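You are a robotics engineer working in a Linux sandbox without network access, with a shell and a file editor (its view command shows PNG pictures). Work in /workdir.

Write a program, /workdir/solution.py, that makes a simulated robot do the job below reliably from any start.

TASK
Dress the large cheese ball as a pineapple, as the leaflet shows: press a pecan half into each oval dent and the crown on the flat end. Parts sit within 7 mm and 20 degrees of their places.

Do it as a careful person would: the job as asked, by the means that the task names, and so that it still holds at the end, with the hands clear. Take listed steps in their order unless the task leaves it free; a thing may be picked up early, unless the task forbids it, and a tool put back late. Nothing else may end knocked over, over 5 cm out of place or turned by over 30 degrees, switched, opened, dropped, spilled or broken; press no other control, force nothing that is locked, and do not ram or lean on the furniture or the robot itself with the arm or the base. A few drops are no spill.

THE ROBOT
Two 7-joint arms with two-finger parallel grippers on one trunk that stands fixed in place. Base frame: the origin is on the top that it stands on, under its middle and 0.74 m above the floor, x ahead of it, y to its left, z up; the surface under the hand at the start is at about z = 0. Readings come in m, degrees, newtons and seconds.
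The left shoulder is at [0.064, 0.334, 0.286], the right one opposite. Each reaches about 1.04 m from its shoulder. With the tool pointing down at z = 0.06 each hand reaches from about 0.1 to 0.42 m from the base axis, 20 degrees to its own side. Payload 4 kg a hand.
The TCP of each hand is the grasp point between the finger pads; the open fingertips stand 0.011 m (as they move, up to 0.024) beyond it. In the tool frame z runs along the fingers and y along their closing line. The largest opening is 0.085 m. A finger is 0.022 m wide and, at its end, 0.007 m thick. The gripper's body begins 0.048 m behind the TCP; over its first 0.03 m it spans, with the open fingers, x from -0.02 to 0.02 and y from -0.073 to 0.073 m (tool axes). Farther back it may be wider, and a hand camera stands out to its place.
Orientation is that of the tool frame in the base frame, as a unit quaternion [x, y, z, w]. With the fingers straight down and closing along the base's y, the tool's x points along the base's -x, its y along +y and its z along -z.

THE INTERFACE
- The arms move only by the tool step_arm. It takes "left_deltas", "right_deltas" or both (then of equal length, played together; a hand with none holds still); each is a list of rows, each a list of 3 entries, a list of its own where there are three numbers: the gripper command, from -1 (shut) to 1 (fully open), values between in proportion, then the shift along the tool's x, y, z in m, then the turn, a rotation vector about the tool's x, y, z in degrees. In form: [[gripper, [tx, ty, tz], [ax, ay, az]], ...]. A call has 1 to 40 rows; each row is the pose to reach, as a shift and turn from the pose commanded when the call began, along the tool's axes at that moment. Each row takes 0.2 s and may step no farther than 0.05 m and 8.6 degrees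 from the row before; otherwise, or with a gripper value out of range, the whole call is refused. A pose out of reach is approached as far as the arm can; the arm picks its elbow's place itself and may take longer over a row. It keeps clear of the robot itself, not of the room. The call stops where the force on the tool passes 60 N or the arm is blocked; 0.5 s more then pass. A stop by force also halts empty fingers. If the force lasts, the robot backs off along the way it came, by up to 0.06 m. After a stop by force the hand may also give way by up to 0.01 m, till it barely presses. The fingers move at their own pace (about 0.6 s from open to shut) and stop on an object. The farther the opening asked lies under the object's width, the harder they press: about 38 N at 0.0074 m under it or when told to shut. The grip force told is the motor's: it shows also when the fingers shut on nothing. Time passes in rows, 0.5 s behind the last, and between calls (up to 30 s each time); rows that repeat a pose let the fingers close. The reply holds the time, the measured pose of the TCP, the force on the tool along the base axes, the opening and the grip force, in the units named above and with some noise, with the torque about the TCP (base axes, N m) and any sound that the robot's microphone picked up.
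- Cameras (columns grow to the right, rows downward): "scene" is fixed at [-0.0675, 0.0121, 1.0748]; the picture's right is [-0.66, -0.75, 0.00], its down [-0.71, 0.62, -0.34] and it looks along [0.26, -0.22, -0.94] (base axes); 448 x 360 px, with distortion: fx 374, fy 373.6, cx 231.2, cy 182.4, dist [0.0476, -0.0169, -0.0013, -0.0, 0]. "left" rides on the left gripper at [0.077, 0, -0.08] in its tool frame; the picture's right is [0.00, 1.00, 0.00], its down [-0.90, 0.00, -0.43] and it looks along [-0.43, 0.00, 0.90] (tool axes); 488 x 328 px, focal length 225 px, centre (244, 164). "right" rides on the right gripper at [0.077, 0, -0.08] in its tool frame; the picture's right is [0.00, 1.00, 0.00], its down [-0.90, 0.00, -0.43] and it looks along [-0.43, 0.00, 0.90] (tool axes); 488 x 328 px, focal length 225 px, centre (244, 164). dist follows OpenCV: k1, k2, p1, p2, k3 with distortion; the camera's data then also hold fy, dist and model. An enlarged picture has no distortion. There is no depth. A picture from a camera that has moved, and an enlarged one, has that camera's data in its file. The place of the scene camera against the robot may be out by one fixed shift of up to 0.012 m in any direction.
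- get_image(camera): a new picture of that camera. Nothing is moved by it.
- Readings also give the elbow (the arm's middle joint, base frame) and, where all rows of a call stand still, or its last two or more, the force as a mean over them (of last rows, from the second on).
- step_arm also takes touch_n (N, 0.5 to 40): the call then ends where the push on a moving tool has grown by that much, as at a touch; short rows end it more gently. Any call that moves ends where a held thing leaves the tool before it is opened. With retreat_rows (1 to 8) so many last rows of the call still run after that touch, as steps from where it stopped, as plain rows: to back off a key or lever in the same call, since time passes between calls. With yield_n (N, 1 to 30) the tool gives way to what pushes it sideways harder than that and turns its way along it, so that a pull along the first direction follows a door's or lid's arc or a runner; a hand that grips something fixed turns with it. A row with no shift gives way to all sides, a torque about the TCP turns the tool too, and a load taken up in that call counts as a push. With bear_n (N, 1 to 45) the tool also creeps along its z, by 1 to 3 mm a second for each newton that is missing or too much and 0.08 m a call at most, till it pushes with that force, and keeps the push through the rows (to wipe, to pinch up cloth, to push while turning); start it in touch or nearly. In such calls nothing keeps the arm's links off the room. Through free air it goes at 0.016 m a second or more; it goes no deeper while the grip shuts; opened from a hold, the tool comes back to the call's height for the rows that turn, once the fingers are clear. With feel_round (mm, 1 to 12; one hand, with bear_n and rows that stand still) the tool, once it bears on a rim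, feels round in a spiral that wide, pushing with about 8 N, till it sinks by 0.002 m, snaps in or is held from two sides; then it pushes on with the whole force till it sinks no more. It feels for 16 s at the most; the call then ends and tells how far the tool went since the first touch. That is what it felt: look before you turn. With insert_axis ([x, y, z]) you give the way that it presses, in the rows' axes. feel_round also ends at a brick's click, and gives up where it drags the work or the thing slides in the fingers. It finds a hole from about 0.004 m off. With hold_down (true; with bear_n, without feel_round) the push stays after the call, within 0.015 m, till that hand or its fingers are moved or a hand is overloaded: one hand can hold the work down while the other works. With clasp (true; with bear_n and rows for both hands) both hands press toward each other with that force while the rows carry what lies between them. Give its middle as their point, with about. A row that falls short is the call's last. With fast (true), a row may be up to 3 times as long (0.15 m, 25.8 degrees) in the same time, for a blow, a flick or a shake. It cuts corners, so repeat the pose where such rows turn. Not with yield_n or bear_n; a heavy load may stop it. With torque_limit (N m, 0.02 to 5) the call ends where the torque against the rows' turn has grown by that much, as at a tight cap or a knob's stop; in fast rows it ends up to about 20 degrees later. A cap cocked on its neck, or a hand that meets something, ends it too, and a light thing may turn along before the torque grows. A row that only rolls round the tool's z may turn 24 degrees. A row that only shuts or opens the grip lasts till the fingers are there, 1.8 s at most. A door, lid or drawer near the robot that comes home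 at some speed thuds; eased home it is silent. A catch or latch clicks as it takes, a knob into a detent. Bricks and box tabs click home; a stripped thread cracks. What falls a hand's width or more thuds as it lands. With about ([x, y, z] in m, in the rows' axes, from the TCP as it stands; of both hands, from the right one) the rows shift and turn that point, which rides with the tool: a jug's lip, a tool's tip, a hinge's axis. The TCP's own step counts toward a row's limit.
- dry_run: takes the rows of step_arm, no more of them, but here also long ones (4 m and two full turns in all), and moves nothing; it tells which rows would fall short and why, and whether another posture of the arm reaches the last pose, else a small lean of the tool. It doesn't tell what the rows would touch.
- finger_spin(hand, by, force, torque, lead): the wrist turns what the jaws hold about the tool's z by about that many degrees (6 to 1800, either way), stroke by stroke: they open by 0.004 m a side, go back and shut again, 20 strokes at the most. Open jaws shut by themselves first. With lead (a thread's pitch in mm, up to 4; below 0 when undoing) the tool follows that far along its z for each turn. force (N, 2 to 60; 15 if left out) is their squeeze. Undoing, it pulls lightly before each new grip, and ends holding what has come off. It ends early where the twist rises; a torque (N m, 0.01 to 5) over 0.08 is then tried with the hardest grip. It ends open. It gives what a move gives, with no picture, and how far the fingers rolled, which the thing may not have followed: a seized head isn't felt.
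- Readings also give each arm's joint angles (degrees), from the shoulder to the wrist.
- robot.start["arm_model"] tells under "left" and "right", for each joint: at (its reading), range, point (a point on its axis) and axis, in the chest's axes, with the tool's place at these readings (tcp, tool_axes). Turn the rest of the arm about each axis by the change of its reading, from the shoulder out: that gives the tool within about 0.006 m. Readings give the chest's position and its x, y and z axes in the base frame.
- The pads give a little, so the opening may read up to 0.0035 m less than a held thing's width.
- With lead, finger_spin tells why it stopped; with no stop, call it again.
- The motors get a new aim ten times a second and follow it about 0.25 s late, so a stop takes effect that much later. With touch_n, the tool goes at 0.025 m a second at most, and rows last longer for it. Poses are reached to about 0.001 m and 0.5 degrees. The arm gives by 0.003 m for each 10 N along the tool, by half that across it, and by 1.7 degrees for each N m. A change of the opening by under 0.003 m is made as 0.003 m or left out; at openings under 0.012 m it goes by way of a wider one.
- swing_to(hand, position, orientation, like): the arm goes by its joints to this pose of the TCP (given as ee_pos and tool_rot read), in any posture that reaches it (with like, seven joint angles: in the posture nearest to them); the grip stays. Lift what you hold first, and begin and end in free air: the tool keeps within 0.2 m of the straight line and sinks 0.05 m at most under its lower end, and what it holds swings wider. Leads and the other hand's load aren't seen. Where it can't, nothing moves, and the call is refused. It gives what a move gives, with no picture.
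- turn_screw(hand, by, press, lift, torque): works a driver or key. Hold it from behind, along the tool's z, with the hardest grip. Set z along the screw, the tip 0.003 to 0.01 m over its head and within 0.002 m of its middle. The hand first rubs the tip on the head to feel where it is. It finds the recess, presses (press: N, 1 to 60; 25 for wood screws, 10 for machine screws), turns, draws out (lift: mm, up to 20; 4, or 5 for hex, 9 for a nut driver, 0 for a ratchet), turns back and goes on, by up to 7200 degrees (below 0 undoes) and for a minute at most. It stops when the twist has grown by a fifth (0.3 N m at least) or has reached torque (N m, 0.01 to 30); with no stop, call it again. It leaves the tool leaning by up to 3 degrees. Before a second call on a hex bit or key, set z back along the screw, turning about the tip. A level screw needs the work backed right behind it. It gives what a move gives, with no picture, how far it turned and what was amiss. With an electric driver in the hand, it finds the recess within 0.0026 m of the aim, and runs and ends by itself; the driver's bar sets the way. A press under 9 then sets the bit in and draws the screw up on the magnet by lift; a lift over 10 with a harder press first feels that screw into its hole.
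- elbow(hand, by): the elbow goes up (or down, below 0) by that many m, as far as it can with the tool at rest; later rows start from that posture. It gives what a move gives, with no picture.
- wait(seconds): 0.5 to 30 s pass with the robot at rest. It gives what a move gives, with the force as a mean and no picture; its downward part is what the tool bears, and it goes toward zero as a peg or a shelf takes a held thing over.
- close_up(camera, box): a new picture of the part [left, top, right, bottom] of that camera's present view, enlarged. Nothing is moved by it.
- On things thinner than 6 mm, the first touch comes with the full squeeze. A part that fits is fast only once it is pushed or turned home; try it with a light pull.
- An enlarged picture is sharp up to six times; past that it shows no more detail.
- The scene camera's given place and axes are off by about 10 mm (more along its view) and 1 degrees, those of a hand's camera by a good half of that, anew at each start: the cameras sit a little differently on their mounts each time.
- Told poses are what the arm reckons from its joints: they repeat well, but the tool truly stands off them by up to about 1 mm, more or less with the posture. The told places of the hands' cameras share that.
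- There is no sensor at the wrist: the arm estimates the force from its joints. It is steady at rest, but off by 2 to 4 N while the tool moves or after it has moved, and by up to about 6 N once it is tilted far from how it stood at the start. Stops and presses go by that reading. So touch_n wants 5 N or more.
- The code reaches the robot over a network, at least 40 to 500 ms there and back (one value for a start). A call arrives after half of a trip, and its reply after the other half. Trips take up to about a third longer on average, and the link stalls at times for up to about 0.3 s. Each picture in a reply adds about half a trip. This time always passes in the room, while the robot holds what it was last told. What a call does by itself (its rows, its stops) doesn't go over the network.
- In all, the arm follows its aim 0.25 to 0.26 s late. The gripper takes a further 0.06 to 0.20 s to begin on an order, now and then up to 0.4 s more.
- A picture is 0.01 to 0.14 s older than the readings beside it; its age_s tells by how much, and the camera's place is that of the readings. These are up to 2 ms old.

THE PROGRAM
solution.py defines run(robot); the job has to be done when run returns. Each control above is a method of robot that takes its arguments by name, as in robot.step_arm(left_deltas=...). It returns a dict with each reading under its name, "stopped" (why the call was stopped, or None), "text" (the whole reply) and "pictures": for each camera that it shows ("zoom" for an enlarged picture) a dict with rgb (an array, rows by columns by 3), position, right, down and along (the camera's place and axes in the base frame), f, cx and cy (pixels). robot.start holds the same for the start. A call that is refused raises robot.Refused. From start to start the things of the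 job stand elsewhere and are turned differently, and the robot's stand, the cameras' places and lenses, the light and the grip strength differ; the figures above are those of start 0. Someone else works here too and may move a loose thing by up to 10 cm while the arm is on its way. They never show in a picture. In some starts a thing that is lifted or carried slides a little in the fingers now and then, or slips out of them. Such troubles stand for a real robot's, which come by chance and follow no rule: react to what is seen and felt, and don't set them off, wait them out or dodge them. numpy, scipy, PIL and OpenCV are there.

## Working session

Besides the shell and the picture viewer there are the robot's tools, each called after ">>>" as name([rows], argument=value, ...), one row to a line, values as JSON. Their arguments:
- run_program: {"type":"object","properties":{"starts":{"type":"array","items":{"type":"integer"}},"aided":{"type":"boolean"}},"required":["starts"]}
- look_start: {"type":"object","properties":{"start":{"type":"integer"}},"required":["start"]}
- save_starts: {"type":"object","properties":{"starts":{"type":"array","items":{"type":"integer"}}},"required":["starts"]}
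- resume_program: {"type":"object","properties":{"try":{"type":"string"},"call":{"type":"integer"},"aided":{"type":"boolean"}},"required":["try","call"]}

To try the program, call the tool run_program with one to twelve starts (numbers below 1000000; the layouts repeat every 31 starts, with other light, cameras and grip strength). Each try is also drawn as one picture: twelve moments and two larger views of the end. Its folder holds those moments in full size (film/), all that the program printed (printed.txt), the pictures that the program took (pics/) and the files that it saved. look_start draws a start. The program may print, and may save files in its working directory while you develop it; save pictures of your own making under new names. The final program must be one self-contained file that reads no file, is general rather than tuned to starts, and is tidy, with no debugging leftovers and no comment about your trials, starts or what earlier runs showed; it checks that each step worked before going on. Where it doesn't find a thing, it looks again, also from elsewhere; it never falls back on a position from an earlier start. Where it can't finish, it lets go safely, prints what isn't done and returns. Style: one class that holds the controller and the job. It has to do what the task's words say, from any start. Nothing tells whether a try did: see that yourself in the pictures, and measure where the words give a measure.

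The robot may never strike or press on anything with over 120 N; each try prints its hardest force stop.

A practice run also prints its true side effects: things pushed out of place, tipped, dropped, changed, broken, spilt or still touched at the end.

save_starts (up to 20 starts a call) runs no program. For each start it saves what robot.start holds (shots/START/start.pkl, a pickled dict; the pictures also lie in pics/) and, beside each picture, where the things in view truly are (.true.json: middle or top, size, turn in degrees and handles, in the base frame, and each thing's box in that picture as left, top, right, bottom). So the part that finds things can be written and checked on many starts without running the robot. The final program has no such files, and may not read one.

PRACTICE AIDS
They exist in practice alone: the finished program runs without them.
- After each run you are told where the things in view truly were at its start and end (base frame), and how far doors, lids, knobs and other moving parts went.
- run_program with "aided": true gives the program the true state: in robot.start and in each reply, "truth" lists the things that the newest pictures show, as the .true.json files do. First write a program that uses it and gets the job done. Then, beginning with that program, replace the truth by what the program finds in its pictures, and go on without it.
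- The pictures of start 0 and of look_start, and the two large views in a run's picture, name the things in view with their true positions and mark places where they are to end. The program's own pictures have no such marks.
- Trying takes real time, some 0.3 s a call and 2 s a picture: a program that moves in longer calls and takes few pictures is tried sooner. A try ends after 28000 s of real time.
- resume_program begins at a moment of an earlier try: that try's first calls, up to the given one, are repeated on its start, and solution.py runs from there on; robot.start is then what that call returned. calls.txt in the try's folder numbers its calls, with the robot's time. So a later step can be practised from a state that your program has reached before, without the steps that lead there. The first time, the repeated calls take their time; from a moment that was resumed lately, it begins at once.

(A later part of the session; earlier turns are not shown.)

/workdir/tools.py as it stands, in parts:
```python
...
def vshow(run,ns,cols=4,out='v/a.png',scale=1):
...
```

```bash
cd /workdir; cat src/40_handling.py src/50_job.py src/90_run.py
```

```text
    # ------------------------------------------------------------------ taking and putting down

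    def pecan_grip(self, yaw, pitch=0, slide=0.0, gap=0.006, side=np.eye(3)):
        """A grip on a pecan: the fingers turned by yaw from across it, leaning by pitch and slid along their edge.

        Gives the tool's pose in the pecan's frame, and over the spot on which the pecan is put down again.
        """
        width = 2 * self.reach(PECAN, self.turn("z", yaw)[:, 1])
        axes, lower = self.turn("y", pitch) @ DOWN, np.copysign(1, pitch)
        corner = [lower * np.interp(abs(pitch), (0, 15, 30, 45, 65), (11, 4.5, 1.5, 0, -2)) / 1000 + slide, 0,
                  (0.0016 if pitch else TIP_LIFT) - 0.0045]
        tcp = corner + lower * 0.011 * axes[:, 0] - self.tip_reach(width) * axes[:, 2]
        pose = self.placed((np.zeros(3), self.turn("z", yaw)), (tcp, axes))
        cost = (np.interp(abs((yaw + 90) % 180 - 90), (0, 20, 40, 90), (0, 1, 3, 1.5)) + abs(pitch) / 15
                + 200 * abs(slide) + 300 * (0.006 - gap))
        return {"pose": self.placed((np.zeros(3), side), pose), "rest": (pose[0] + 0.0055 * UP, pose[1]),
                "width": width, "gap": gap, "cost": cost}

    def plain_grips(self, gaps=(0.006,)):
        """The grips in which a pecan can be pressed into a dent."""
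        return [self.pecan_grip(yaw, gap=gap) for yaw in (0, 180) for gap in gaps]

    def shifting_grips(self, side):
        """The grips by which a pecan can be brought to a better place."""
        leans = [(0, slide) for slide in (0, 0.0045, -0.0045, 0.009, -0.009)]
        leans += [(pitch, 0) for pitch in (15, -15, 30, -30, 45, -45)]
        return [self.pecan_grip(yaw + half_turn, pitch, slide, gap, side) for yaw in (0, 20, -20, 40, -40, 90)
                for half_turn in (0, 180) for pitch, slide in leans for gap in (0.006, 0.003)]

    def flipping_grips(self):
        """Taken from low on one side and let go from low on the other, a pecan tips over onto its base."""
        rest = np.array([-0.02, 0, 0.027]), self.turn("y", -50) @ DOWN
        return [dict(self.pecan_grip(yaw, 65, side=FLIP), rest=rest) for yaw in (0, 180)]

    def crown_grips(self, pose):
        """Grips on the crown's tuft, the fingers slanted to its axis and closing about level."""
        grips, standing = [], pose[1][2, 2] > 0.9
        resting = (0.061 if standing else TUFT_RADIUS + 0.003) * UP, pose[1]
        for slant, cost in ((30, 0), (45, 0), (60, 0.6), (15, 0.6), (0, 1.2), (75, 1.2), (90, 1.2), (102, 2)):
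            for side in range(0, 360, 30 if standing else 15):
                for roll in (0, 180):
                    grip = np.zeros(3), self.turn("zyz", [roll, slant, side]) @ DOWN
                    rest = self.placed(resting, grip)
                    if abs(rest[1][2, 1]) < 0.2 and rest[1][2, 2] < -0.45:
                        grips.append({"pose": grip, "rest": rest, "width": 2 * TUFT_RADIUS, "gap": 0.012,
                                      "cost": cost, "slant": slant, "roll": roll})
        return grips

    def fingers_fit(self, tool, grip, thing):
        """Whether the views show that all the room which the fingers need round the thing is empty."""
        place, half = thing["pose"][0], grip["width"] / 2 + grip["gap"]
        local = np.stack(np.meshgrid(np.linspace(-0.011, 0.011, 5), np.outer([1, -1], [half, half + 0.007]),
                                     self.tip_reach(grip["width"]) - np.array([0, 0.005, 0.012, 0.025])), -1)
        points = (tool[0] + local.reshape(-1, 1, 3) @ tool[1].T + self.oval(min(0.4 * grip["gap"], 0.003), 6))
        points = points.reshape(-1, 3)
        lowest = np.interp(self.to_platter_rim(points), (-0.022, -0.012, 0.002, 0.003), (0.009, 0.015, 0.015, 0.0008))
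        if ((points[:, 2] < lowest).any() or self.to_crown(points).min() < -0.002
                or self.to_ball(points).min() < (-0.004 if self.lies_on_ball(place) else 0.002)):
            return False
        empty = points[:, 2] > place[2] + 0.018
        for view in thing["views"]:
            kinds = self.sample(view, view["kinds"], points)
            empty |= (kinds == WOOD) | (points[:, 2] > BOARD_HEIGHT + 0.0008) & ~np.isin(kinds, (UNSEEN, NUT))
        return empty.all()

    def lies_on_ball(self, point):
        return point[2] > 0.03 and self.to_ball(point) < 0.012

    def way_to(self, tool):
        """From hovering over a grip down into it."""
        return [(self.backed(tool, 0.035)[0] + 0.03 * UP, tool[1]), self.backed(tool, 0.02), tool]

    def taking_plan(self, thing, grips, hands, onward=lambda hand, grip: 0):
        """The best plan to take the thing by one of the grips; onward gives the cost of what follows, or None."""
        plans = []
        for grip in sorted(grips, key=lambda grip: grip["cost"]):
            if plans and grip["cost"] > plans[0]["grip"]["cost"] + 1.1:
                break
            tool = self.placed(thing["pose"], grip["pose"])
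            if "views" in thing and not self.fingers_fit(tool, grip, thing):
                continue
            for hand in hands:
                plan = self.plan(hand, self.way_to(tool), grip["width"] + 2 * grip["gap"])
                later = plan and onward(hand, grip)
                if later is not None:
                    cost = plan["cost"] + 2 * grip["cost"] + later + 1.5 * (hand != self.active)
                    plans.append(dict(plan, grip=grip, cost=cost))
        return self.cheapest(plans)

    def is_holding(self):
        return self.state[self.active + "_grip_width"] > self.opening[self.active] + 0.003

    def take(self, plan, thing):
        """Hover, make sure that the thing still lies there, close the fingers on it and lift it."""
        hand, grip, solid, place = plan["hand"], plan["grip"], thing["solid"], thing["pose"][0]
        self.set_opening(hand, grip["width"] + 2 * grip["gap"])
        self.go(plan)
        radius, leeway = (0.028, 0.003) if solid is PECAN else (0.07, 0.012)
        sighting = self.sight(self.photo(hand, place, radius), solid, place, 0.5 * radius)
        if sighting is None or np.linalg.norm(np.cross(sighting["ray"], place - sighting["eye"])) > leeway:
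            self.take_note(self.photo(hand))
            raise Setback("it is not under the hand")
        if solid is PECAN:
            thing = self.fit_thing(solid, thing["sightings"] + [sighting], thing["pose"])
        hover, above, tool = self.way_to(self.placed(thing["pose"], grip["pose"]))
        self.glide(hand, above)
        if not self.feel_to(hand, tool):
            raise Setback("the fingers met something")
        self.set_opening(hand, grip["width"] - 0.009)
        if not self.is_holding() and solid is PECAN:
            self.set_opening(hand, 0.009)
        if not self.is_holding():
            raise Setback("the fingers closed on nothing")
        self.held = {"hand": hand, "grip": grip, "solid": solid}
        if solid is PECAN:
            self.pecans = [pecan for pecan in self.pecans if np.linalg.norm(pecan - place) > 0.012]
        else:
            self.crown = None
        self.glide(hand, above, hover, within=0.006)
        if not self.is_holding():
            raise Setback("it slipped out of the fingers")

    def putting_plan(self, room, usable):
        """A plan to put the held thing down where there is this much room and the spot is usable, or None."""
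        hand, grip = self.held["hand"], self.held["grip"]
        for place in self.bare_spots(room)[:60]:
            plans = []
            for spot in [(place, self.turn("z", yaw)) for yaw in range(0, 360, 45)]:
                plan = self.plan(hand, self.way_to(self.placed(spot, grip["rest"])), grip["width"] + 0.006)
                if plan and usable(spot):
                    plans.append(dict(plan, place=place))
            if plans:
                return self.cheapest(plans)
        return None

    def put_down(self, usable=lambda spot: True):
        """Lay the held thing on a bare spot, one that is usable if there is any."""
        hand, grip, solid = self.held["hand"], self.held["grip"], self.held["solid"]
        plan = (self.putting_plan(0.065, usable) or self.putting_plan(0.04, usable)
                or self.putting_plan(0.03, lambda spot: True))
        if not plan:
            raise Setback("there is no bare spot within reach")
        hover, above, tool = plan["poses"]
        self.go(plan)
        self.glide(hand, above)
        self.feel_to(hand, tool)
        self.set_opening(hand, grip["width"] + 0.006)
        self.held = None
        if solid is PECAN:
            self.pecans.append(plan["place"] + 0.006 * UP)
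        else:
            self.crown = plan["place"] + 0.06 * UP, np.eye(3)
        self.withdraw(hand, above)
        self.withdraw(hand, hover)

    # ------------------------------------------------------------------ the pecans

    def seating_plan(self, hand, index):
        """A plan to hold a pecan into a dent; the fingers lean off its normal only where the arm needs that."""
        dent, plans = self.on_ball(DENTS[index]), []
        for lean in (0, 4, 8, 12, 16):
            for leaning in self.leanings(lean):
                pecan = self.placed(dent, (self.reach(PECAN, -leaning[2]) * UP, leaning))
                for grip in self.plain_grips():
                    tool = self.placed(pecan, grip["pose"])
                    plan = self.plan(hand, [self.backed(tool, 0.045), tool], RELEASE_OPENING)
                    if plan:
                        plans.append(dict(plan, lean=lean, cost=plan["cost"] + 0.25 * lean))
            if any(plan["gap"] > 0.015 or plan["lean"] < lean for plan in plans):
                break
        return self.cheapest(plans)

    def seating_plans(self, index):
        """The plans of the hands that are about equally fit for this dent."""
        plans = [plan for plan in (self.seating_plan(hand, index) for hand in self.hands) if plan]
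        if not plans:
            raise Setback("the dent is out of reach")
        awkward = [plan["lean"] + 400 * max(0, 0.015 - plan["gap"]) for plan in plans]
        return [plan for plan, score in zip(plans, awkward) if score < min(awkward) + 3]

    def choose_pecan(self, hands):
        """The loose pecan to try next. Those near the platter, which both hands reach, are kept for last."""
        def order(pecan):
            reaching = [hand for hand in hands if np.linalg.norm(pecan - self.chain[hand]["point"][1]) < 0.7]
            return (self.tries_at(pecan) - 2 * self.lies_on_ball(pecan) + 0.7 * (not reaching)
                    + 0.15 * (self.active not in reaching) - 0.5 * np.linalg.norm(pecan - self.platter[0]))

        for distance in (0.36, 0.28):
            patience = 2 if len(self.pecans) + len(self.filled) >= len(DENTS) else 0
            while min(map(self.tries_at, self.pecans), default=99) > patience and self.look_further(distance):
                pass
            if min(map(self.tries_at, self.pecans), default=99) < 4:
                break
            self.forget_table()
        if not self.pecans:
            raise Setback("no loose pecan is seen")
        return min(self.pecans, key=order)

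    def shift_pecan(self, pecan, hands):
        """Turn a pecan over, or lay it flat where one of these hands can take it in a plain grip."""
        upside_down = pecan["pose"][1][2, 2] < 0
        plan = upside_down and pecan["flat"] and self.taking_plan(pecan, self.flipping_grips(), self.hands)
        side = FLIP if upside_down and not plan else np.eye(3)
        plan = plan or self.taking_plan(pecan, self.shifting_grips(side), self.hands)
        if not plan:
            if self.to_crown(pecan["pose"][0] + 0.05 * UP) < 0.1 and not self.crowned:
                return self.shift_crown(self.inspect(CROWN, self.crown[0]))
            raise Setback("no grip fits the pecan")
        self.take(plan, pecan)
        grips, hands = (self.flipping_grips(), self.hands) if side is FLIP else (self.plain_grips(), hands)
        self.put_down(lambda spot: self.taking_plan({"pose": self.placed(spot, (0.0045 * UP, side))}, grips, hands))

    def is_seated(self, pose, index):
        """Whether a pecan at this pose lies well within what is allowed."""
        place, axes = self.backed(self.on_ball(DENTS[index]), -0.0045)
        turned = min(self.twist(pose[1], axes @ self.turn("z", yaw)) for yaw in (0, 180))
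        return np.linalg.norm(pose[0] - place) < 0.0045 and turned < 13

    def press_home(self, plan, index, pecan):
        """From hovering, press on the pecan in a dent with the shut fingertips, and check that it stays."""
        hand, (hover, (_, axes)) = plan["hand"], plan["poses"]
        normal = self.on_ball(DENTS[index])[1][:, 2]
        top = pecan[0] + 0.0045 * normal - self.tip_reach(0) * axes[:, 2], axes
        self.set_opening(hand, 0)
        felt = self.press(hand, top, normal, np.arange(0.004, -0.0061, -0.001), 5)
        self.withdraw(hand, hover)
        self.set_opening(hand, 0.03)
        if not felt or not self.pecan_in(hand, index):
            raise Setback("the pecan did not stay in its dent")

    def pecan_in(self, hand, index):
        """The pose of the pecan that the hand's camera sees well seated in a dent, dome up, or None."""
        dent = self.on_ball(DENTS[index])
        place = self.backed(dent, -0.0045)
        sighting = self.sight(self.photo(hand, place[0], 0.028), PECAN, place[0], 0.012)
        if not sighting or sighting["grooves"] < 0.04:
            return None
        pose, misfit = self.fit_solid(PECAN, [sighting], place, dent, True)
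        return pose if misfit < 0.9 and self.is_seated(pose, index) else None

    def seat_pecan(self, index):
        """Lay the held pecan into its dent, let go and press it home."""
        hand, plan = self.active, self.seating_plan(self.active, index)
        if not plan:
            raise Setback("the dent is out of reach")
        self.go(plan)
        self.check_platter(hand)
        if not self.is_holding():
            raise Setback("the pecan slipped out of the fingers")
        hover, tool = plan["poses"]
        heights = np.r_[0.007, 0.005, 0.0035, np.arange(0.002, -0.003, -0.0007)]
        self.press(hand, tool, self.on_ball(DENTS[index])[1][:, 2], heights, 2.5)
        self.set_opening(hand, RELEASE_OPENING)
        self.held = None
        self.withdraw(hand, hover)
        pecan = self.pecan_in(hand, index)
        if not pecan:
            raise Setback("the pecan does not lie well in its dent")
        self.press_home(plan, index, pecan)

    def fill_dent(self, index):
        """One try to fill a dent; it may end with a pecan only brought into a better place."""
        plans = self.seating_plans(index)
        hands = [plan["hand"] for plan in plans]
        self.tried.append(self.choose_pecan(hands))
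        pecan = self.inspect(PECAN, self.tried[-1])
        place = self.tried[-1] = pecan["pose"][0]
        if any(np.linalg.norm(place - self.on_ball(DENTS[other])[0]) < 0.012 for other in self.filled):
            return
        if self.is_seated(pecan["pose"], index):
            plan = self.cheapest(plans)
            self.go(plan)
            self.press_home(plan, index, pecan["pose"])
        else:
            ready = pecan["flat"] and pecan["pose"][1][2, 2] > 0
            plan = ready and self.taking_plan(pecan, self.plain_grips((0.006, 0.0035, 0.002)), hands)
            if not plan:
                if not ready or self.tries_at(place) > 1 or all(map(self.tries_at, self.pecans)):
                    self.shift_pecan(pecan, hands)
                return
            self.take(plan, pecan)
            self.seat_pecan(index)
        self.filled.add(index)
        self.pecans = [loose for loose in self.pecans if np.linalg.norm(loose - self.on_ball(DENTS[index])[0]) > 0.015]

    def firm_up(self, index):
        """Press a seated pecan once more, since the fingers may have loosened it while laying its neighbours."""
        plan = min(self.seating_plans(index), key=lambda plan: plan["cost"] + 3 * (plan["hand"] != self.active))
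        self.set_opening(plan["hand"], 0.03)
        self.go(plan)
        pecan = self.pecan_in(plan["hand"], index)
        self.filled.discard(index)
        if not pecan:
            raise Setback("a pecan has left its place")
        self.press_home(plan, index, pecan)
        self.filled.add(index)

    # ------------------------------------------------------------------ the crown

    def crowning_plan(self, hand, grip):
        """A plan to hold the crown onto the flat end in this grip, and to draw the open fingers back."""
        seat, plans = self.on_ball(SEAT), []
        normal = seat[1][:, 2]
        for side in (180, 155, 205, 130, 230):
            tool = seat[0] + 0.0605 * normal, seat[1] @ self.turn("zyz", [grip["roll"], grip["slant"], side]) @ DOWN
            poses = [(tool[0] + 0.035 * normal + 0.03 * UP, tool[1]), (tool[0] + 0.015 * normal, tool[1]),
                     tool, self.backed(tool, 0.07)]
            plan = self.plan(hand, poses, 0.075)
            if plan:
                plans.append(dict(plan, cost=plan["cost"] + abs(side - 180) / 50))
        return self.cheapest(plans)

    def crown_taking_plan(self, crown):
        costs = {}

        def onward(hand, grip):
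            key = hand, grip["slant"], grip["roll"]
            if key not in costs:
                plan = self.crowning_plan(hand, grip)
                costs[key] = plan and 0.5 * plan["cost"]
            return costs[key]

        return self.taking_plan(crown, self.crown_grips(crown["pose"]), self.hands, onward)

    def shift_crown(self, crown):
        """Bring the crown to a free spot from which it can be taken to the ball."""
        self.crown = crown["pose"]
        plan = self.taking_plan(crown, self.crown_grips(crown["pose"]), self.hands)
        if not plan:
            raise Setback("no grip fits the crown")
        self.take(plan, crown)
        resting = (0.06 if crown["pose"][1][2, 2] > 0.9 else TUFT_RADIUS) * UP, crown["pose"][1]
        self.put_down(lambda spot: all(np.linalg.norm(spot[0] - pecan) > 0.12 for pecan in self.pecans)
                      and self.crown_taking_plan({"pose": self.placed(spot, resting)}))

    def find_crown(self):
        self.note_crown(self.photo("scene"))
        for distance in (0.42, 0.34):
            while self.crown is None and self.look_further(distance):
                pass
            if self.crown is not None:
                return
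            self.forget_table()
        raise Setback("the crown is not seen")

    def put_on_crown(self):
        """One try to press the crown onto the flat end; it counts once the crown is seen to stay there."""
        if self.crown is None:
            self.find_crown()
        try:
            crown = self.inspect(CROWN, self.crown[0])
        except Setback:
            if self.tries_at(self.crown[0]):
                self.crown = None
            self.tried.append(self.crown[0] if self.crown else UP)
            raise
        self.crown, seat = crown["pose"], self.on_ball(SEAT)
        normal = seat[1][:, 2]
        if (np.linalg.norm(self.backed(self.crown, 0.05)[0] - seat[0] - 0.01 * normal) < 0.007
                and self.angle(self.crown[1][:, 2], normal) < 15):
            self.crowned = True
            return
        plan = self.crown_taking_plan(crown)
        if not plan:
            return self.shift_crown(crown)
        hand = plan["hand"]
        self.take(plan, crown)
        plan = self.crowning_plan(hand, plan["grip"])
        if not plan:
            raise Setback("the flat end is out of reach")
        self.go(plan)
        if not self.is_holding():
            raise Setback("the crown slipped out of the fingers")
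        _, before, tool, clear = plan["poses"]
        self.glide(hand, before)
        self.press(hand, tool, normal, np.r_[0.01, 0.007, np.arange(0.004, -0.0071, -0.001)], 8)
        self.set_opening(hand, 0.075)
        self.held, self.crown = None, (tool[0], seat[1])
        self.withdraw(hand, clear)

    # ------------------------------------------------------------------ the job

    def get_bearings(self):
        views = [self.as_view(camera, picture) for camera, picture in self.robot.start["pictures"].items()]
        self.find_leaflet(views)
        self.find_platter(views)
        for view in views:
            self.note_crown(view) if view["camera"] == "scene" else self.take_note(view)
        while self.crown is None and self.look_further(0.42):
            pass

    def recover(self):
        """After a setback: get clear of the work, put down what is held, and look for what was lost."""
        hand = self.active
        pose = self.aim[hand] = self.pose(hand)
        if self.held and not self.is_holding():
            self.held = None
            self.forget_table()
        if self.to_low_things(self.backed(pose, -0.02)[0]) < 0.025:
            if not self.held and self.is_holding():
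                self.set_opening(hand, self.state[hand + "_grip_width"] + 0.007)
            self.withdraw(hand, self.way_to(pose)[1])
            self.withdraw(hand, self.way_to(pose)[0])
        if self.held:
            self.put_down()
        elif np.linalg.norm(pose[0] - self.platter[0]) < 0.2:
            hand = self.look_at(self.on_ball(BALL_TOP)[0], 0.24, self.hands)
            if hand:
                self.take_note(self.photo(hand))

    def attempt(self, step, *arguments):
        """Run a step; after a setback, make ready for the next one."""
        for action in (lambda: step(*arguments), self.recover, self.recover, self.recover):
            try:
                return action()
            except Setback as setback:
                print(f"Setback: {setback}.")

    def fill_dents(self):
        for index in range(len(DENTS)):
            for _ in range(12):
                if index not in self.filled:
                    self.attempt(self.fill_dent, index)

    def dress(self):
        self.get_bearings()
        self.attempt(self.calibrate)
        self.fill_dents()
        for index in sorted(self.filled):
            self.attempt(self.firm_up, index)
        self.fill_dents()
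        for _ in range(10):
            if not self.crowned:
                self.attempt(self.put_on_crown)
        self.attempt(self.park, self.active)
        empty = [index + 1 for index in range(len(DENTS)) if index not in self.filled]
        if empty:
            print(f"Not done: no pecan sits in dents {empty}.")
        if not self.crowned:
            print("Not done: the crown does not sit on the flat end.")


def run(robot):
    PineappleDresser(robot).dress()
```

```bash
cd /workdir; cat dev_base.py dev5.py off.py tools.py; df -h /workdir
```

```text
import pickle, time, traceback
np.set_printoptions(suppress=True,precision=4,linewidth=160)
class Spy:
    def __init__(s,r): s.r=r; s.start=r.start; s.Refused=r.Refused; s.n=0; s.truth=r.start.get('truth'); s.pic=None; s.calls=0
    def __getattr__(s,k):
        def f(**a):
            o=getattr(s.r,k)(**a); s.calls+=1
            if o.get('pictures'):
                s.truth=o.get('truth'); s.pic=list(o['pictures'].values())[0]; s.n+=1
            if 'sound' in o['text'].lower() or 'thud' in o['text'].lower(): print('   SOUND',[l for l in o['text'].split('\n') if 'sound' in l.lower() or 'thud' in l.lower()])
            return o
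        return f
class Dev(PineappleDresser):
    keep=True
    def __init__(s,robot): super().__init__(Spy(robot))
    def photo(s,camera,point=None,radius=None):
        v=super().photo(camera,point,radius); v['n']=s.robot.n; v['truth']=s.robot.truth
        if s.keep:
            p=dict(s.robot.pic); p['rgb']=cv2.imencode('.png',p['rgb'])[1]
            pickle.dump(dict(pic=p,camera=camera,point=point,radius=radius,truth=s.robot.truth,mount=dict(s.mount_error),platter=s.platter,leaflet=s.leaflet,filled=set(s.filled),wood=dict(s.wood),state={k:v for k,v in s.state.items() if k not in('pictures','truth','text','arm_model')},call=s.robot.calls),open('v%03d.pkl'%s.robot.n,'wb'))
        return v
    def swing(s,h,pose,q):
        q0=s.joints(h)
        try: super().swing(h,pose,q)
        finally:
            dq=np.degrees(s.joints(h)-q)
            if np.abs(dq).max()>15: print('  SWING DEVIATES call',s.robot.calls,h,'from',np.degrees(q0).round(1),'like',np.degrees(q).round(1),'got',np.degrees(s.joints(h)).round(1),pose[0])
    def log(s,h,tag=''):
        o=s.state; p,R=s.pose(h)
        print(tag,'dev',((s.aim[h][0]-p)@R*1e3).round(1),'F',(np.array(o[h+'_contact_force'])@R).round(1),'w',o[h+'_grip_width'],'gf',o[h+'_grip_force'],o['stopped'] or '')
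    def near(s,p,name='pecan half'):
        T=[t for t in s.robot.truth or [] if t['name']==name]
        if not T: return None
        return min(T,key=lambda t:np.linalg.norm(np.array(t['centre'])-p))
def tp(t):
    return t and (t['centre'],t['yaw'],t['tilt'])
class D(Dev):
    def say(s,*a): print('[%d c%d p%d]'%(s.state['t'],s.robot.calls,s.robot.n),*a,flush=True)
    def fit_rims(s,traced,hands=()):
        m=super().fit_rims(traced,hands); s.say('fit',[len(r[0]) for v,r in traced],round(m,2),s.place_of(s.platter),*[(h,(s.mount_error[h][:3]*1e3).round(1),np.degrees(s.mount_error[h][3:]).round(2)) for h in hands], tp(s.near(s.platter[0],'large cheese ball'))); return m
    def inspect(s,solid,near):
        s.say('inspect','pecan' if solid is PECAN else 'crown',near.round(3),'hints',len(s.pecans))
        t=super().inspect(solid,near); p,R=t['pose']
        s.say('   ->',p.round(4),'yaw %.0f tilt %.0f'%(s.heading(R[:,0 if solid is PECAN else 2]),s.angle(R[:,2],UP)),'flat',t['flat'],'mis %.2f'%t['misfit'],np.round([x['grooves'] for x in t['sightings']],3),'true',tp(s.near(p,'pecan half' if solid is PECAN else 'pineapple crown')))
        return t
    def look_further(s,d=.36):
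        r=super().look_further(d); s.say('look_further',r,len(s.pecans)); return r
    def take(s,plan,thing):
        g=plan['grip']; R=plan['poses'][-1][1]
        s.say('take',plan['hand'],'cost %.1f gap %.4f w %.4f tilt %.0f'%(g['cost'],g['gap'],g['width'],s.angle(-R[:,2],UP)),'clear %.3f'%plan['gap'],g.get('slant',''))
        super().take(plan,thing); s.log(plan['hand'],'    lifted')
    def put_down(s,*a):
        s.say('put_down'); super().put_down(*a); s.say('   at',s.aim[s.active][0])
    def press(s,hand,pose,normal,heights,force):
        pushes=[]; out=[]; r=False
        for height in heights:
            s.glide(hand,(pose[0]+height*normal,pose[1]),rest=3,within=.012)
            pushes.append(normal@s.state[hand+'_contact_force']); out.append('%.1f:%.1f'%(1e3*(s.pose(hand)[0]-pose[0])@normal,pushes[-1]-pushes[0]))
            if pushes[-1]-pushes[0]>force: r=True; break
        s.say('   press',hand,r,'lean %.0f'%s.angle(-pose[1][:,2],normal),'F0 %.1f'%pushes[0],' '.join(out)); return r
    def fit_solid(s,solid,sightings,first,floor=None,flat=False):
        r=super().fit_solid(solid,sightings,first,floor,flat); s.lastfit=r,sightings; return r
    def pecan_in(s,hand,index):
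        s.lastfit=None; r=super().pecan_in(hand,index); c,R=s.backed(s.on_ball(DENTS[index]),-.0045); msg=''
        if s.lastfit:
            (p,A),m=s.lastfit[0]; msg='err %s yaw %.0f mis %.2f gr %.3f'%(((p-c)@R*1e3).round(1),s.heading(R.T@A[:,0]),m,s.lastfit[1][0]['grooves'])
        t=s.near(c); b=s.near(c,'large cheese ball')
        if t and b:
            keep=s.platter; s.platter=(np.r_[b['centre'][:2],0],s.turn('z',b['yaw'])); c2,R2=s.backed(s.on_ball(DENTS[index]),-.0045); s.platter=keep
            msg+=' TRUE err %s yaw %.0f tilt %.0f'%(((t['centre']-c2)@R2*1e3).round(0),(t['yaw']-s.heading(R2[:,0])+90)%180-90,t['tilt']-s.angle(R2[:,2],UP))
        s.say('   in',index,bool(r),msg); return r
    def match_platter(s,view,reach):
        b=s.place_of(s.platter); r=super().match_platter(view,reach); d=s.place_of(s.platter)-b
        s.say('   match',r,(d*[1e3,1e3,1]).round(1)); return r
    def fill_dent(s,i): s.say('=== dent',i); super().fill_dent(i)
    def park(s,h,w=None): s.say('park',h); super().park(h,w)
    def recover(s): s.log(s.active,'recover'); super().recover()
def run(robot):
    t0=time.time(); d=D(robot)
    try: d.dress()
    except Exception: traceback.print_exc(file=__import__('sys').stdout)
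    d.say('end real',time.time()-t0,'cpu',time.process_time())
from tools import *
import subprocess; subprocess.run('cat src/[0-8]*.py > sol_core.py',shell=True,cwd='/workdir')
from sol_core import *
np.set_printoptions(suppress=True,precision=3,linewidth=170)
class Fake:
    def __init__(s,o): s.start=o
def mk(s):
    d=PineappleDresser(Fake(load(s))); return d
def tleaf(d,s):
    lf=[t for t in truth(s) if t['name']=='leaflet']
    if not lf: return None
    lf=lf[0]; Rl=d.turn('z',lf['yaw']+90); return (np.r_[lf['centre'][:2],0]-Rl[:,0]*.0925,Rl)
def tplat(d,s):
    b=[t for t in truth(s) if t['name']=='large cheese ball']
    return (np.r_[b[0]['centre'][:2],0],d.turn('z',b[0]['yaw'])) if b else None
def restore(run,n,d=None):
    o=vp(run,n); s=int(run.split('start')[1])%31; d=d or mk(s)
    d.wood=o['wood']; d.mount_error=o['mount']; d.platter=o['platter']; d.leaflet=o['leaflet']; d.filled=o['filled']; d.state=o['state']
    v=d.as_view(o['camera'],o['pic']); return d,v,o
import pickle, json, numpy as np, cv2
def load(s): return pickle.load(open(f'/workdir/shots/{s}/start.pkl','rb'))
def truth(s):
    out=[]
    for c in ('scene','left','right'):
        for t in json.load(open(f'/workdir/shots/{s}/pics/000_{c}.true.json'))['things']:
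            if not any(o['name']==t['name'] and o['centre']==t['centre'] for o in out): out.append(t)
    return out
def save(name,rgb): cv2.imwrite(name,cv2.cvtColor(rgb,cv2.COLOR_RGB2BGR))
def sheet(ims,cols):
    h=max(i.shape[0] for i in ims); w=max(i.shape[1] for i in ims)
    rows=(len(ims)+cols-1)//cols
    o=np.zeros((rows*h,cols*w,3),np.uint8)
    for k,i in enumerate(ims): o[k//cols*h:k//cols*h+i.shape[0],k%cols*w:k%cols*w+i.shape[1]]=i
    return o
import os,glob
def rd(run,n):
    d=glob.glob(f'/workdir/runs/{run:03d}_*')[0] if isinstance(run,int) else run
    return pickle.load(open(f'{d}/{n}.pkl','rb'))[0]
def show(run,names,cols=3,out='v/a.png',scale=1):
    ims=[]
    for n in names:
        try: im=rd(run,n)['rgb'].copy()
        except FileNotFoundError: continue
        if scale!=1: im=cv2.resize(im,None,fx=scale,fy=scale,interpolation=cv2.INTER_CUBIC)
        cv2.putText(im,n,(5,20),0,0.6,(255,0,0),2); ims.append(im)
    save(out,sheet(ims,cols))
class Plot:
    def __init__(s,xr,yr,w=800,h=800,step=(.1,.1)):
        s.xr,s.yr,s.w,s.h=xr,yr,w,h; s.im=np.full((h,w,3),255,np.uint8)
        for x in np.arange(np.ceil(xr[0]/step[0])*step[0],xr[1],step[0]):
            u=s.px(x,0)[0]; cv2.line(s.im,(u,0),(u,h),(225,225,225)); cv2.putText(s.im,'%g'%round(x,3),(u-10,h-4),0,.35,(0,0,0))
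        for y in np.arange(np.ceil(yr[0]/step[1])*step[1],yr[1],step[1]):
            v=s.px(0,y)[1]; cv2.line(s.im,(0,v),(w,v),(225,225,225)); cv2.putText(s.im,'%g'%round(y,3),(2,v),0,.35,(0,0,0))
    def px(s,x,y): return int((x-s.xr[0])/(s.xr[1]-s.xr[0])*s.w),int((s.yr[1]-y)/(s.yr[1]-s.yr[0])*s.h)
    def dot(s,x,y,c,r=2): cv2.circle(s.im,s.px(x,y),r,c,-1)
    def line(s,xs,ys,c): cv2.polylines(s.im,[np.array([s.px(x,y) for x,y in zip(xs,ys)])],False,c,1)
def vp(run,n):
    d=glob.glob(f'/workdir/runs/{run}')[0]; o=pickle.load(open(f'{d}/v{n:03d}.pkl','rb'))
    o['pic']['rgb']=cv2.imdecode(o['pic']['rgb'],1); return o
def vshow(run,ns,cols=4,out='v/a.png',scale=1):
    ims=[]
    for n in ns:
        try: im=vp(run,n)['pic']['rgb'].copy()
        except FileNotFoundError: continue
        if scale!=1: im=cv2.resize(im,None,fx=scale,fy=scale,interpolation=cv2.INTER_AREA)
        cv2.putText(im,str(n),(5,20),0,0.6,(255,0,0),2); ims.append(im)
    save(out,sheet(ims,cols))
Filesystem      Size  Used Avail Use% Mounted on
/dev/vda        252G  6.6G   75G   9% /
```

```bash
cd /workdir; for s in 0 1 2 7; do echo == $s; grep -h -E "Setback|refused|did not|no free|nowhere" runs/044_start$s/printed.txt | sed -E 's/[0-9.-]+/N/g' | cut -c1-220 | sort | uniq -c | sort -rn | head -20; done
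```

```text
== 0
     68 Setback: its shape is not seen clearlyN
     57 Setback: no grip fits the pecanN
     39 Setback: the platter was not where it had beenN
     33 swing refused: it found no way there; nothing moved
     21 nowhere to park the left arm
     16 nowhere to park the right arm
     12 Setback: it is not under the handN
      5 no free way for the right arm
      5 Setback: the pecan does not lie well in its dentN
      5 Setback: it is not where it was seenN
      4 Setback: swing refused: it found no way there; nothing movedN
      3 Setback: the right hand did not arrive: stopped (right hand): the held thing left the tool; the commanded pose is now the measured oneN
      3 Setback: the fingers closed on nothingN
      2 the left hand did not arrive: stopped (left hand): the held thing left the tool; the commanded pose is now the measured one
      2 Setback: the left hand did not arrive: stopped in row N (left hand): the arm was blocked (hand on something outside); the commanded pose is now the measured oneN
      1 the right hand did not arrive: stopped (right hand): the held thing left the tool; the commanded pose is now the measured one
      1 no free way for the left arm
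      1 Setback: the right hand did not arrive: stopped in row N (right hand): the held thing left the tool; the commanded pose is now the measured oneN
      1 Setback: the fingers met somethingN
      1 Setback: no grip fits the crownN
== 1
     48 swing refused: it found no way there; nothing moved
     44 Setback: the platter was not where it had beenN
     32 Setback: its shape is not seen clearlyN
     15 nowhere to park the left arm
     12 Setback: a pecan has left its placeN
      4 Setback: swing refused: it found no way there; nothing movedN
      4 Setback: no grip fits the crownN
      3 Setback: no grip fits the pecanN
      2 nowhere to park the right arm
      2 Setback: the pecan does not lie well in its dentN
      2 Setback: the fingers met somethingN
      2 Setback: the fingers closed on nothingN
      1 Setback: the right hand did not arrive: stopped in row N (right hand): the arm was blocked (upper arm on something outside); the commanded pose is now the measured oneN
      1 Setback: the left hand did not arrive: it fell shortN
      1 Setback: it is not under the handN
== 2
     86 Setback: its shape is not seen clearlyN
     19 nowhere to park the left arm
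     18 nowhere to park the right arm
     17 Setback: the platter was not where it had beenN
     12 swing refused: it found no way there; nothing moved
      8 no free way for the left arm
      8 Setback: swing refused: it found no way there; nothing movedN
      7 no free way for the right arm
      3 Setback: no loose pecan is seenN
      1 Setback: the fingers closed on nothingN
== 7
     62 swing refused: it found no way there; nothing moved
     55 Setback: the platter was not where it had beenN
     22 Setback: swing refused: it found no way there; nothing movedN
     19 nowhere to park the right arm
     18 Setback: its shape is not seen clearlyN
     16 Setback: no grip fits the pecanN
     15 nowhere to park the left arm
     13 Setback: it is not where it was seenN
      7 Setback: it is not under the handN
      6 Setback: the right hand did not arrive: it fell shortN
      1 the left hand did not arrive: stopped (left hand): the force on the tool passed its limit at N N (the readings are from after the stop); the commanded pose is now the measured one
      1 Setback: the pecan does not lie well in its dentN
      1 Setback: no loose pecan is seenN
```

```bash
cd /workdir; head -330 runs/044_start1/printed.txt | cut -c1-250 | sed -n 1,140p
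```

```text
[0 c0 p0] park left
[13 c4 p1]    match True [2.6 3.9 1.4]
[17 c7 p3]    match True [-0.8  1.8 -1.6]
[25 c11 p5]    match True [-3.7 -1.6 -0.4]
[29 c14 p7]    match True [ 3.9  0.3 -2.5]
[29 c15 p8] park right
[41 c20 p9]    match True [-1.9 -1.5  1.4]
[45 c23 p11]    match True [ 1.2 -2.3  0.3]
[50 c26 p13]    match True [1.1 2.2 0.7]
[56 c29 p15]    match True [-2.4 -0.5  0.1]
[56 c30 p16] fit [149, 28, 69, 98, 149, 116, 90, 116] 0.42 [  0.375   -0.2093 -90.0354] ('left', array([  1.6,  -1.3, -11.5]), array([-0.55, -0.52,  0.27])) ('right', array([ 1.9,  0.3, -2.8]), array([-0.26, -0.17,  0.72])) ([0.375, -0.21, 0.029], -9
[56 c30 p16] fit [149, 28, 84, 81, 167, 117, 98, 122] 0.42 [  0.3749  -0.2093 -90.1654] ('left', array([  1.8,  -1.3, -11.4]), array([-0.56, -0.61,  0.36])) ('right', array([ 1.7,  0.3, -2.8]), array([-0.25, -0.13,  0.84])) ([0.375, -0.21, 0.029], -9
[56 c30 p16] === dent 0
[56 c30 p16] inspect pecan [0.264 0.067 0.008] hints 10
[77 c40 p20]    -> [0.2614 0.0742 0.0125] yaw 71 tilt 0 flat True mis 0.36 [0.168 0.147 0.1  ] true ([0.261, 0.075, 0.013], 71.0, 0)
[77 c40 p20] take left cost 0.0 gap 0.0060 w 0.0181 tilt 0 clear 0.068 
    lifted dev [0.4 0.1 0.2] F [-0.5 -0.   0.8] w 0.0156 gf 24.8 
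[94 c49 p22]    match True [1.1 4.2 2.7]
[106 c56 p22]    press left True lean 0 F0 0.6 6.8:0.0 4.6:-0.3 3.7:-1.0 1.4:-0.5 1.6:-0.5 0.6:0.8 0.4:3.1
[109 c59 p23]    in 0 True err [-0.2  0.1  0. ] yaw -0 mis 0.24 gr 0.165 TRUE err [-1.  0. -0.] yaw 0 tilt 0
[122 c67 p23]    press left True lean 0 F0 -1.3 3.8:0.0 2.8:-0.0 1.9:1.3 0.9:1.2 0.6:3.3 0.6:4.3 0.6:5.6
[125 c70 p24]    in 0 True err [-0.2  0.1  0. ] yaw -0 mis 0.23 gr 0.163 TRUE err [-1.  0. -0.] yaw 0 tilt 0
[125 c70 p24] === dent 1
[125 c70 p24] inspect pecan [0.323 0.072 0.008] hints 7
[132 c75 p27]    -> [0.3212 0.0722 0.0128] yaw -37 tilt 0 flat True mis 0.46 [0.096 0.132] true ([0.322, 0.073, 0.013], 143.0, 0)
[132 c75 p27] take left cost 0.0 gap 0.0060 w 0.0181 tilt 0 clear 0.068 
    lifted dev [-0.3  0.1 -0. ] F [ 0.3 -0.5 -0.3] w 0.0151 gf 25.1 
[153 c85 p29]    match True [ 1.3 -0.4  3.8]
[154 c87 p30]    match True [-1.9  0.5 -7.6]
[158 c90 p32]    match True [-2.7  3.1  1. ]
[164 c93 p34]    match True [-0.6 -8.7  5.1]
[164 c94 p35] fit [152, 111, 98] 0.38 [  0.3748  -0.2092 -90.1403] ([0.375, -0.21, 0.029], -90.0, 0)
Setback: the platter was not where it had been.
recover dev [ 0.1 -0.3 -0.5] F [ 0.7 -0.7 -2.2] w 0.0151 gf 25.3 
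[164 c94 p35] put_down
[175 c100 p35]    at [0.22   0.     0.0928]
[175 c100 p35] === dent 1
[175 c100 p35] inspect pecan [0.427 0.236 0.008] hints 9
[182 c105 p38]    -> [0.4282 0.24   0.0047] yaw 180 tilt 0 flat True mis 0.29 [0.103 0.073] true ([0.428, 0.24, 0.005], -180.0, 0)
[182 c105 p38] take left cost 0.0 gap 0.0060 w 0.0181 tilt 0 clear 0.060 
    lifted dev [0.3 0.3 0.4] F [ 1.5 -2.3  1.7] w 0.0163 gf 17.6 
[196 c114 p40]    match True [-0.5  1.7 -4. ]
[198 c116 p41]    match True [ 1.7 -4.5  3.3]
[202 c119 p43]    match True [-3.6  5.5 -2.5]
[208 c122 p45]    match True [-1.  -8.   5.7]
[208 c123 p46] fit [156, 109, 78] 0.57 [  0.375   -0.2093 -90.0245] ([0.375, -0.21, 0.029], -90.0, 0)
Setback: the platter was not where it had been.
recover dev [-0.2 -0.6 -0.6] F [ 2.4  0.7 -1.4] w 0.0163 gf 17.4 
[208 c123 p46] put_down
[219 c129 p46]    at [0.18   0.     0.0928]
[219 c129 p46] === dent 1
[219 c129 p46] inspect pecan [0.494 0.142 0.008] hints 9
[229 c136 p50]    -> [0.4952 0.1402 0.0046] yaw 51 tilt 0 flat True mis 0.22 [0.124 0.088 0.121] true ([0.495, 0.14, 0.005], 52.0, 0)
[229 c136 p50] take left cost 0.0 gap 0.0060 w 0.0181 tilt 0 clear 0.060 
    lifted dev [ 0.3  0.  -0.1] F [ 1.6 -1.5  0.6] w 0.0163 gf 15.9 
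[247 c145 p52]    match True [-2.  -6.8 -0.9]
[249 c147 p53]    match True [2.8 6.2 3.7]
[254 c150 p55]    match True [-1.4  3.9 -6.6]
[262 c154 p57]    match True [-2.3  0.4  0.9]
[262 c155 p58] fit [146, 133, 62] 0.58 [  0.375   -0.2088 -90.2069] ([0.375, -0.21, 0.029], -90.0, 0)
Setback: the platter was not where it had been.
recover dev [-0.4  0.  -0.4] F [0.3 1.9 0.1] w 0.0163 gf 15.8 
[262 c155 p58] put_down
[276 c162 p58]    at [0.18   0.     0.0928]
[276 c162 p58] === dent 1
[276 c162 p58] inspect pecan [0.18  0.    0.006] hints 9
[281 c167 p61] park left
Setback: its shape is not seen clearly.
recover dev [-0.2  0.   0.4] F [-1.9  1.7 -0.8] w 0.0852 gf 0.1 
[293 c172 p62] === dent 1
[293 c172 p62] inspect pecan [ 0.31  -0.706  0.008] hints 8
[308 c179 p65]    -> [ 0.3079 -0.7058  0.0044] yaw 105 tilt 0 flat True mis 0.20 [0.117 0.081] true ([0.309, -0.706, 0.005], -74.0, 0)
[308 c179 p65] take right cost 0.0 gap 0.0060 w 0.0181 tilt 0 clear 0.060 
    lifted dev [-0.2  0.3  0.3] F [-0.5  1.8 -0.5] w 0.0163 gf 14.5 
[328 c189 p67]    match True [-1.6 -6.8  1.1]
[330 c191 p68]    match True [-0.6  1.   2.5]
[334 c194 p70]    match True [ 2.3  1.6 -5.8]
[343 c198 p72]    match True [-4.5  6.1  1.7]
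[343 c199 p73] fit [46, 14, 95] 0.6 [  0.3743  -0.2089 -90.2375] ([0.375, -0.21, 0.029], -90.0, 0)
Setback: the platter was not where it had been.
recover dev [0.3 0.1 0.2] F [1.4 5.2 0.4] w 0.0163 gf 14.7 
[343 c199 p73] put_down
[354 c205 p73]    at [ 0.26   -0.08    0.0928]
[354 c205 p73] === dent 1
[354 c205 p73] inspect pecan [ 0.464 -0.609  0.008] hints 9
[367 c212 p76]    -> [ 0.4681 -0.6074  0.0045] yaw -30 tilt 0 flat True mis 0.16 [0.098 0.083] true ([0.468, -0.607, 0.005], -30.0, 0)
[367 c212 p76] take right cost 0.0 gap 0.0060 w 0.0181 tilt 0 clear 0.033 
    lifted dev [0.1 0.6 0.3] F [-1.7  2.2 -0.2] w 0.0163 gf 14.9 
[383 c222 p78]    match True [ 0.4 -5.8 -0.2]
[396 c230 p78]    press right True lean 0 F0 1.6 7.3:0.0 5.1:0.5 3.6:0.8 2.3:0.9 1.1:0.8 1.1:0.8 0.2:2.4 0.2:3.9
[399 c233 p79]    in 1 True err [-0.6 -0.9  0. ] yaw -0 mis 0.18 gr 0.142 TRUE err [-2.  0.  1.] yaw 0 tilt -1
[414 c242 p79]    press right True lean 0 F0 1.9 4.4:0.0 3.6:-0.5 2.3:-0.9 1.2:-1.3 0.7:-0.2 0.7:1.2 0.5:4.0 0.4:6.2
[417 c245 p80]    in 1 True err [-0.4 -0.7  0. ] yaw -0 mis 0.19 gr 0.147 TRUE err [-2.  0.  1.] yaw 0 tilt -1
[417 c245 p80] === dent 2
[417 c245 p80] inspect pecan [ 0.197 -0.576  0.008] hints 9
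[428 c251 p83]    -> [ 0.1929 -0.5755  0.0055] yaw 174 tilt 7 flat False mis 0.18 [0.108 0.119] true ([0.193, -0.576, 0.005], 174.0, 0)
[428 c251 p83] take right cost 0.0 gap 0.0060 w 0.0181 tilt 7 clear 0.059 
    lifted dev [-0.2  0.3  0.4] F [-0.9  0.5  0.1] w 0.0156 gf 24.9 
[443 c258 p84] put_down
[453 c264 p84]    at [ 0.1    -0.6     0.0928]
[453 c264 p84] === dent 2
[453 c264 p84] inspect pecan [ 0.1   -0.6    0.006] hints 9
[459 c269 p87] park right
[471 c274 p88]    -> [ 0.1001 -0.5993  0.0056] yaw -0 tilt 7 flat False mis 0.50 [0.136 0.127 0.058] true ([0.1, -0.6, 0.005], 180.0, 0)
[471 c274 p88] take right cost 2.5 gap 0.0060 w 0.0306 tilt 8 clear 0.061 
[474 c275 p88] park left
    lifted dev [-0.6 -0.1  0.6] F [ 0.4 -1.3  1.2] w 0.0276 gf 22.6 
[497 c285 p89] put_down
[507 c291 p89]    at [ 0.1338 -0.6862  0.0913]
[507 c291 p89] === dent 2
[507 c291 p89] inspect pecan [ 0.14  -0.68   0.006] hints 9
[513 c296 p92]    -> [ 0.1395 -0.6793  0.0046] yaw 136 tilt 0 flat True mis 0.20 [0.112 0.095] true ([0.14, -0.68, 0.005], 136.0, 0)
[513 c296 p92] take right cost 0.0 gap 0.0060 w 0.0181 tilt 0 clear 0.060 
    lifted dev [0.2 0.1 0.5] F [-0.1  0.8  0.4] w 0.0156 gf 24.8 
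[529 c305 p94]    match True [-5.4 -3.4 -0. ]
[530 c307 p95]    match True [6.  3.5 2.1]
[534 c310 p97]    match True [-1.7 -1.2  1.6]
[542 c314 p99]    match True [-1.3  1.8 -8.5]
[542 c315 p100] fit [100, 47, 21] 0.45 [  0.3742  -0.2082 -90.3607] ([0.375, -0.21, 0.029], -90.0, 0)
Setback: the platter was not where it had been.
recover dev [ 0.4  0.8 -0.4] F [-0.4 -0.7  1.3] w 0.0156 gf 24.4 
[542 c315 p100] put_down
[555 c322 p100]    at [ 0.1    -0.6     0.0928]
[555 c322 p100] === dent 2
[555 c322 p100] inspect pecan [ 0.354 -0.554  0.008] hints 9
[569 c330 p104]    -> [ 0.3555 -0.5554  0.0124] yaw -50 tilt 0 flat False mis 0.42 [0.093 0.126 0.104] true ([0.356, -0.555, 0.013], -49.0, 0)
[569 c330 p104] take right cost 0.0 gap 0.0060 w 0.0181 tilt 0 clear 0.054 
    lifted dev [0.7 0.1 0.2] F [-1.2  1.4 -0.4] w 0.0163 gf 15.3 
[583 c337 p105] put_down
[593 c343 p105]    at [ 0.5    -0.6     0.0928]
[593 c343 p105] === dent 2
[593 c343 p105] inspect pecan [ 0.5   -0.6    0.006] hints 9
[599 c348 p108]    -> [ 0.4999 -0.5993  0.0044] yaw -45 tilt 0 flat True mis 0.22 [0.093 0.076] true ([0.5, -0.599, 0.005], -45.0, 0)
[599 c348 p108] take right cost 0.0 gap 0.0060 w 0.0181 tilt 0 clear 0.048 
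    lifted dev [0.  0.  0.4] F [-3.   3.2 -0.5] w 0.0163 gf 16.2 
[617 c358 p110]    match True [-1.7  1.6  2. ]
[630 c366 p110]    press right True lean 0 F0 0.6 7.2:0.0 5.2:0.3 3.6:-0.1 2.3:-0.6 1.1:-0.2 1.1:-0.1 -0.0:0.1 -0.1:2.5
[633 c369 p111]    in 2 True err [0.2 0.3 0. ] yaw 0 mis 0.19 gr 0.162 TRUE err [-2. -1. -1.] yaw -0 tilt 1
[646 c377 p111]    press right True lean 0 F0 3.8 4.1:0.0 3.1:-0.2 2.1:-0.5 1.0:-0.5 0.1:0.3 0.1:3.1 -0.0:5.7
[649 c380 p112]    in 2 True err [0.1 0.2 0. ] yaw 0 mis 0.18 gr 0.160 TRUE err [-2. -1. -1.] yaw -0 tilt 1
```

```bash
cd /workdir; cat > t.py <<'E'
from tools import *
vshow('044_start1',[22,29,40,52,67,78,94,110,23],cols=3)
E
python3 t.py; grep -n "match" runs/044_start1/printed.txt | sed -n 1,400p | awk '{print $3}' | tr -d 'p]' | tr '\n' ' ' | cut -c1-1500
```

```text
1 3 5 7 9 11 13 15 22 29 30 32 34 40 41 43 45 52 53 55 57 67 68 70 72 78 94 95 97 99 110 118 125 133 147 148 150 152 158 159 161 163 170 171 173 175 177 179 185 186 188 190 202 215 216 218 220 227 252 253 255 257 259 265 266 268 270 276 287 304 305 307 309 311 313 315 321 334 335 337 339 346 347 349 351 358 359 361 363 375 376 378 380 387 388 390 392 398 399 401 412 413 415 417 423 424 426 432 433 435 441 448 454 488 489 491 493 581 582 584 586 596 597 599 601 615 627 643 663 671 672 674 699 700 702 709 710 712 722 723 725 727 734 735 737 749 750 752 787 788 790 792 794 801 813 814 816 818 824 846 861 872 873 875 877 879 885 886 888 890 897 898 900 902 904 910 911 913 915 917 923 924 926 928 943 944 946 948 959 960 962 964 971 972 974 976 982 999 1000 1002 1004 1015 1016 1018 1020 
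```

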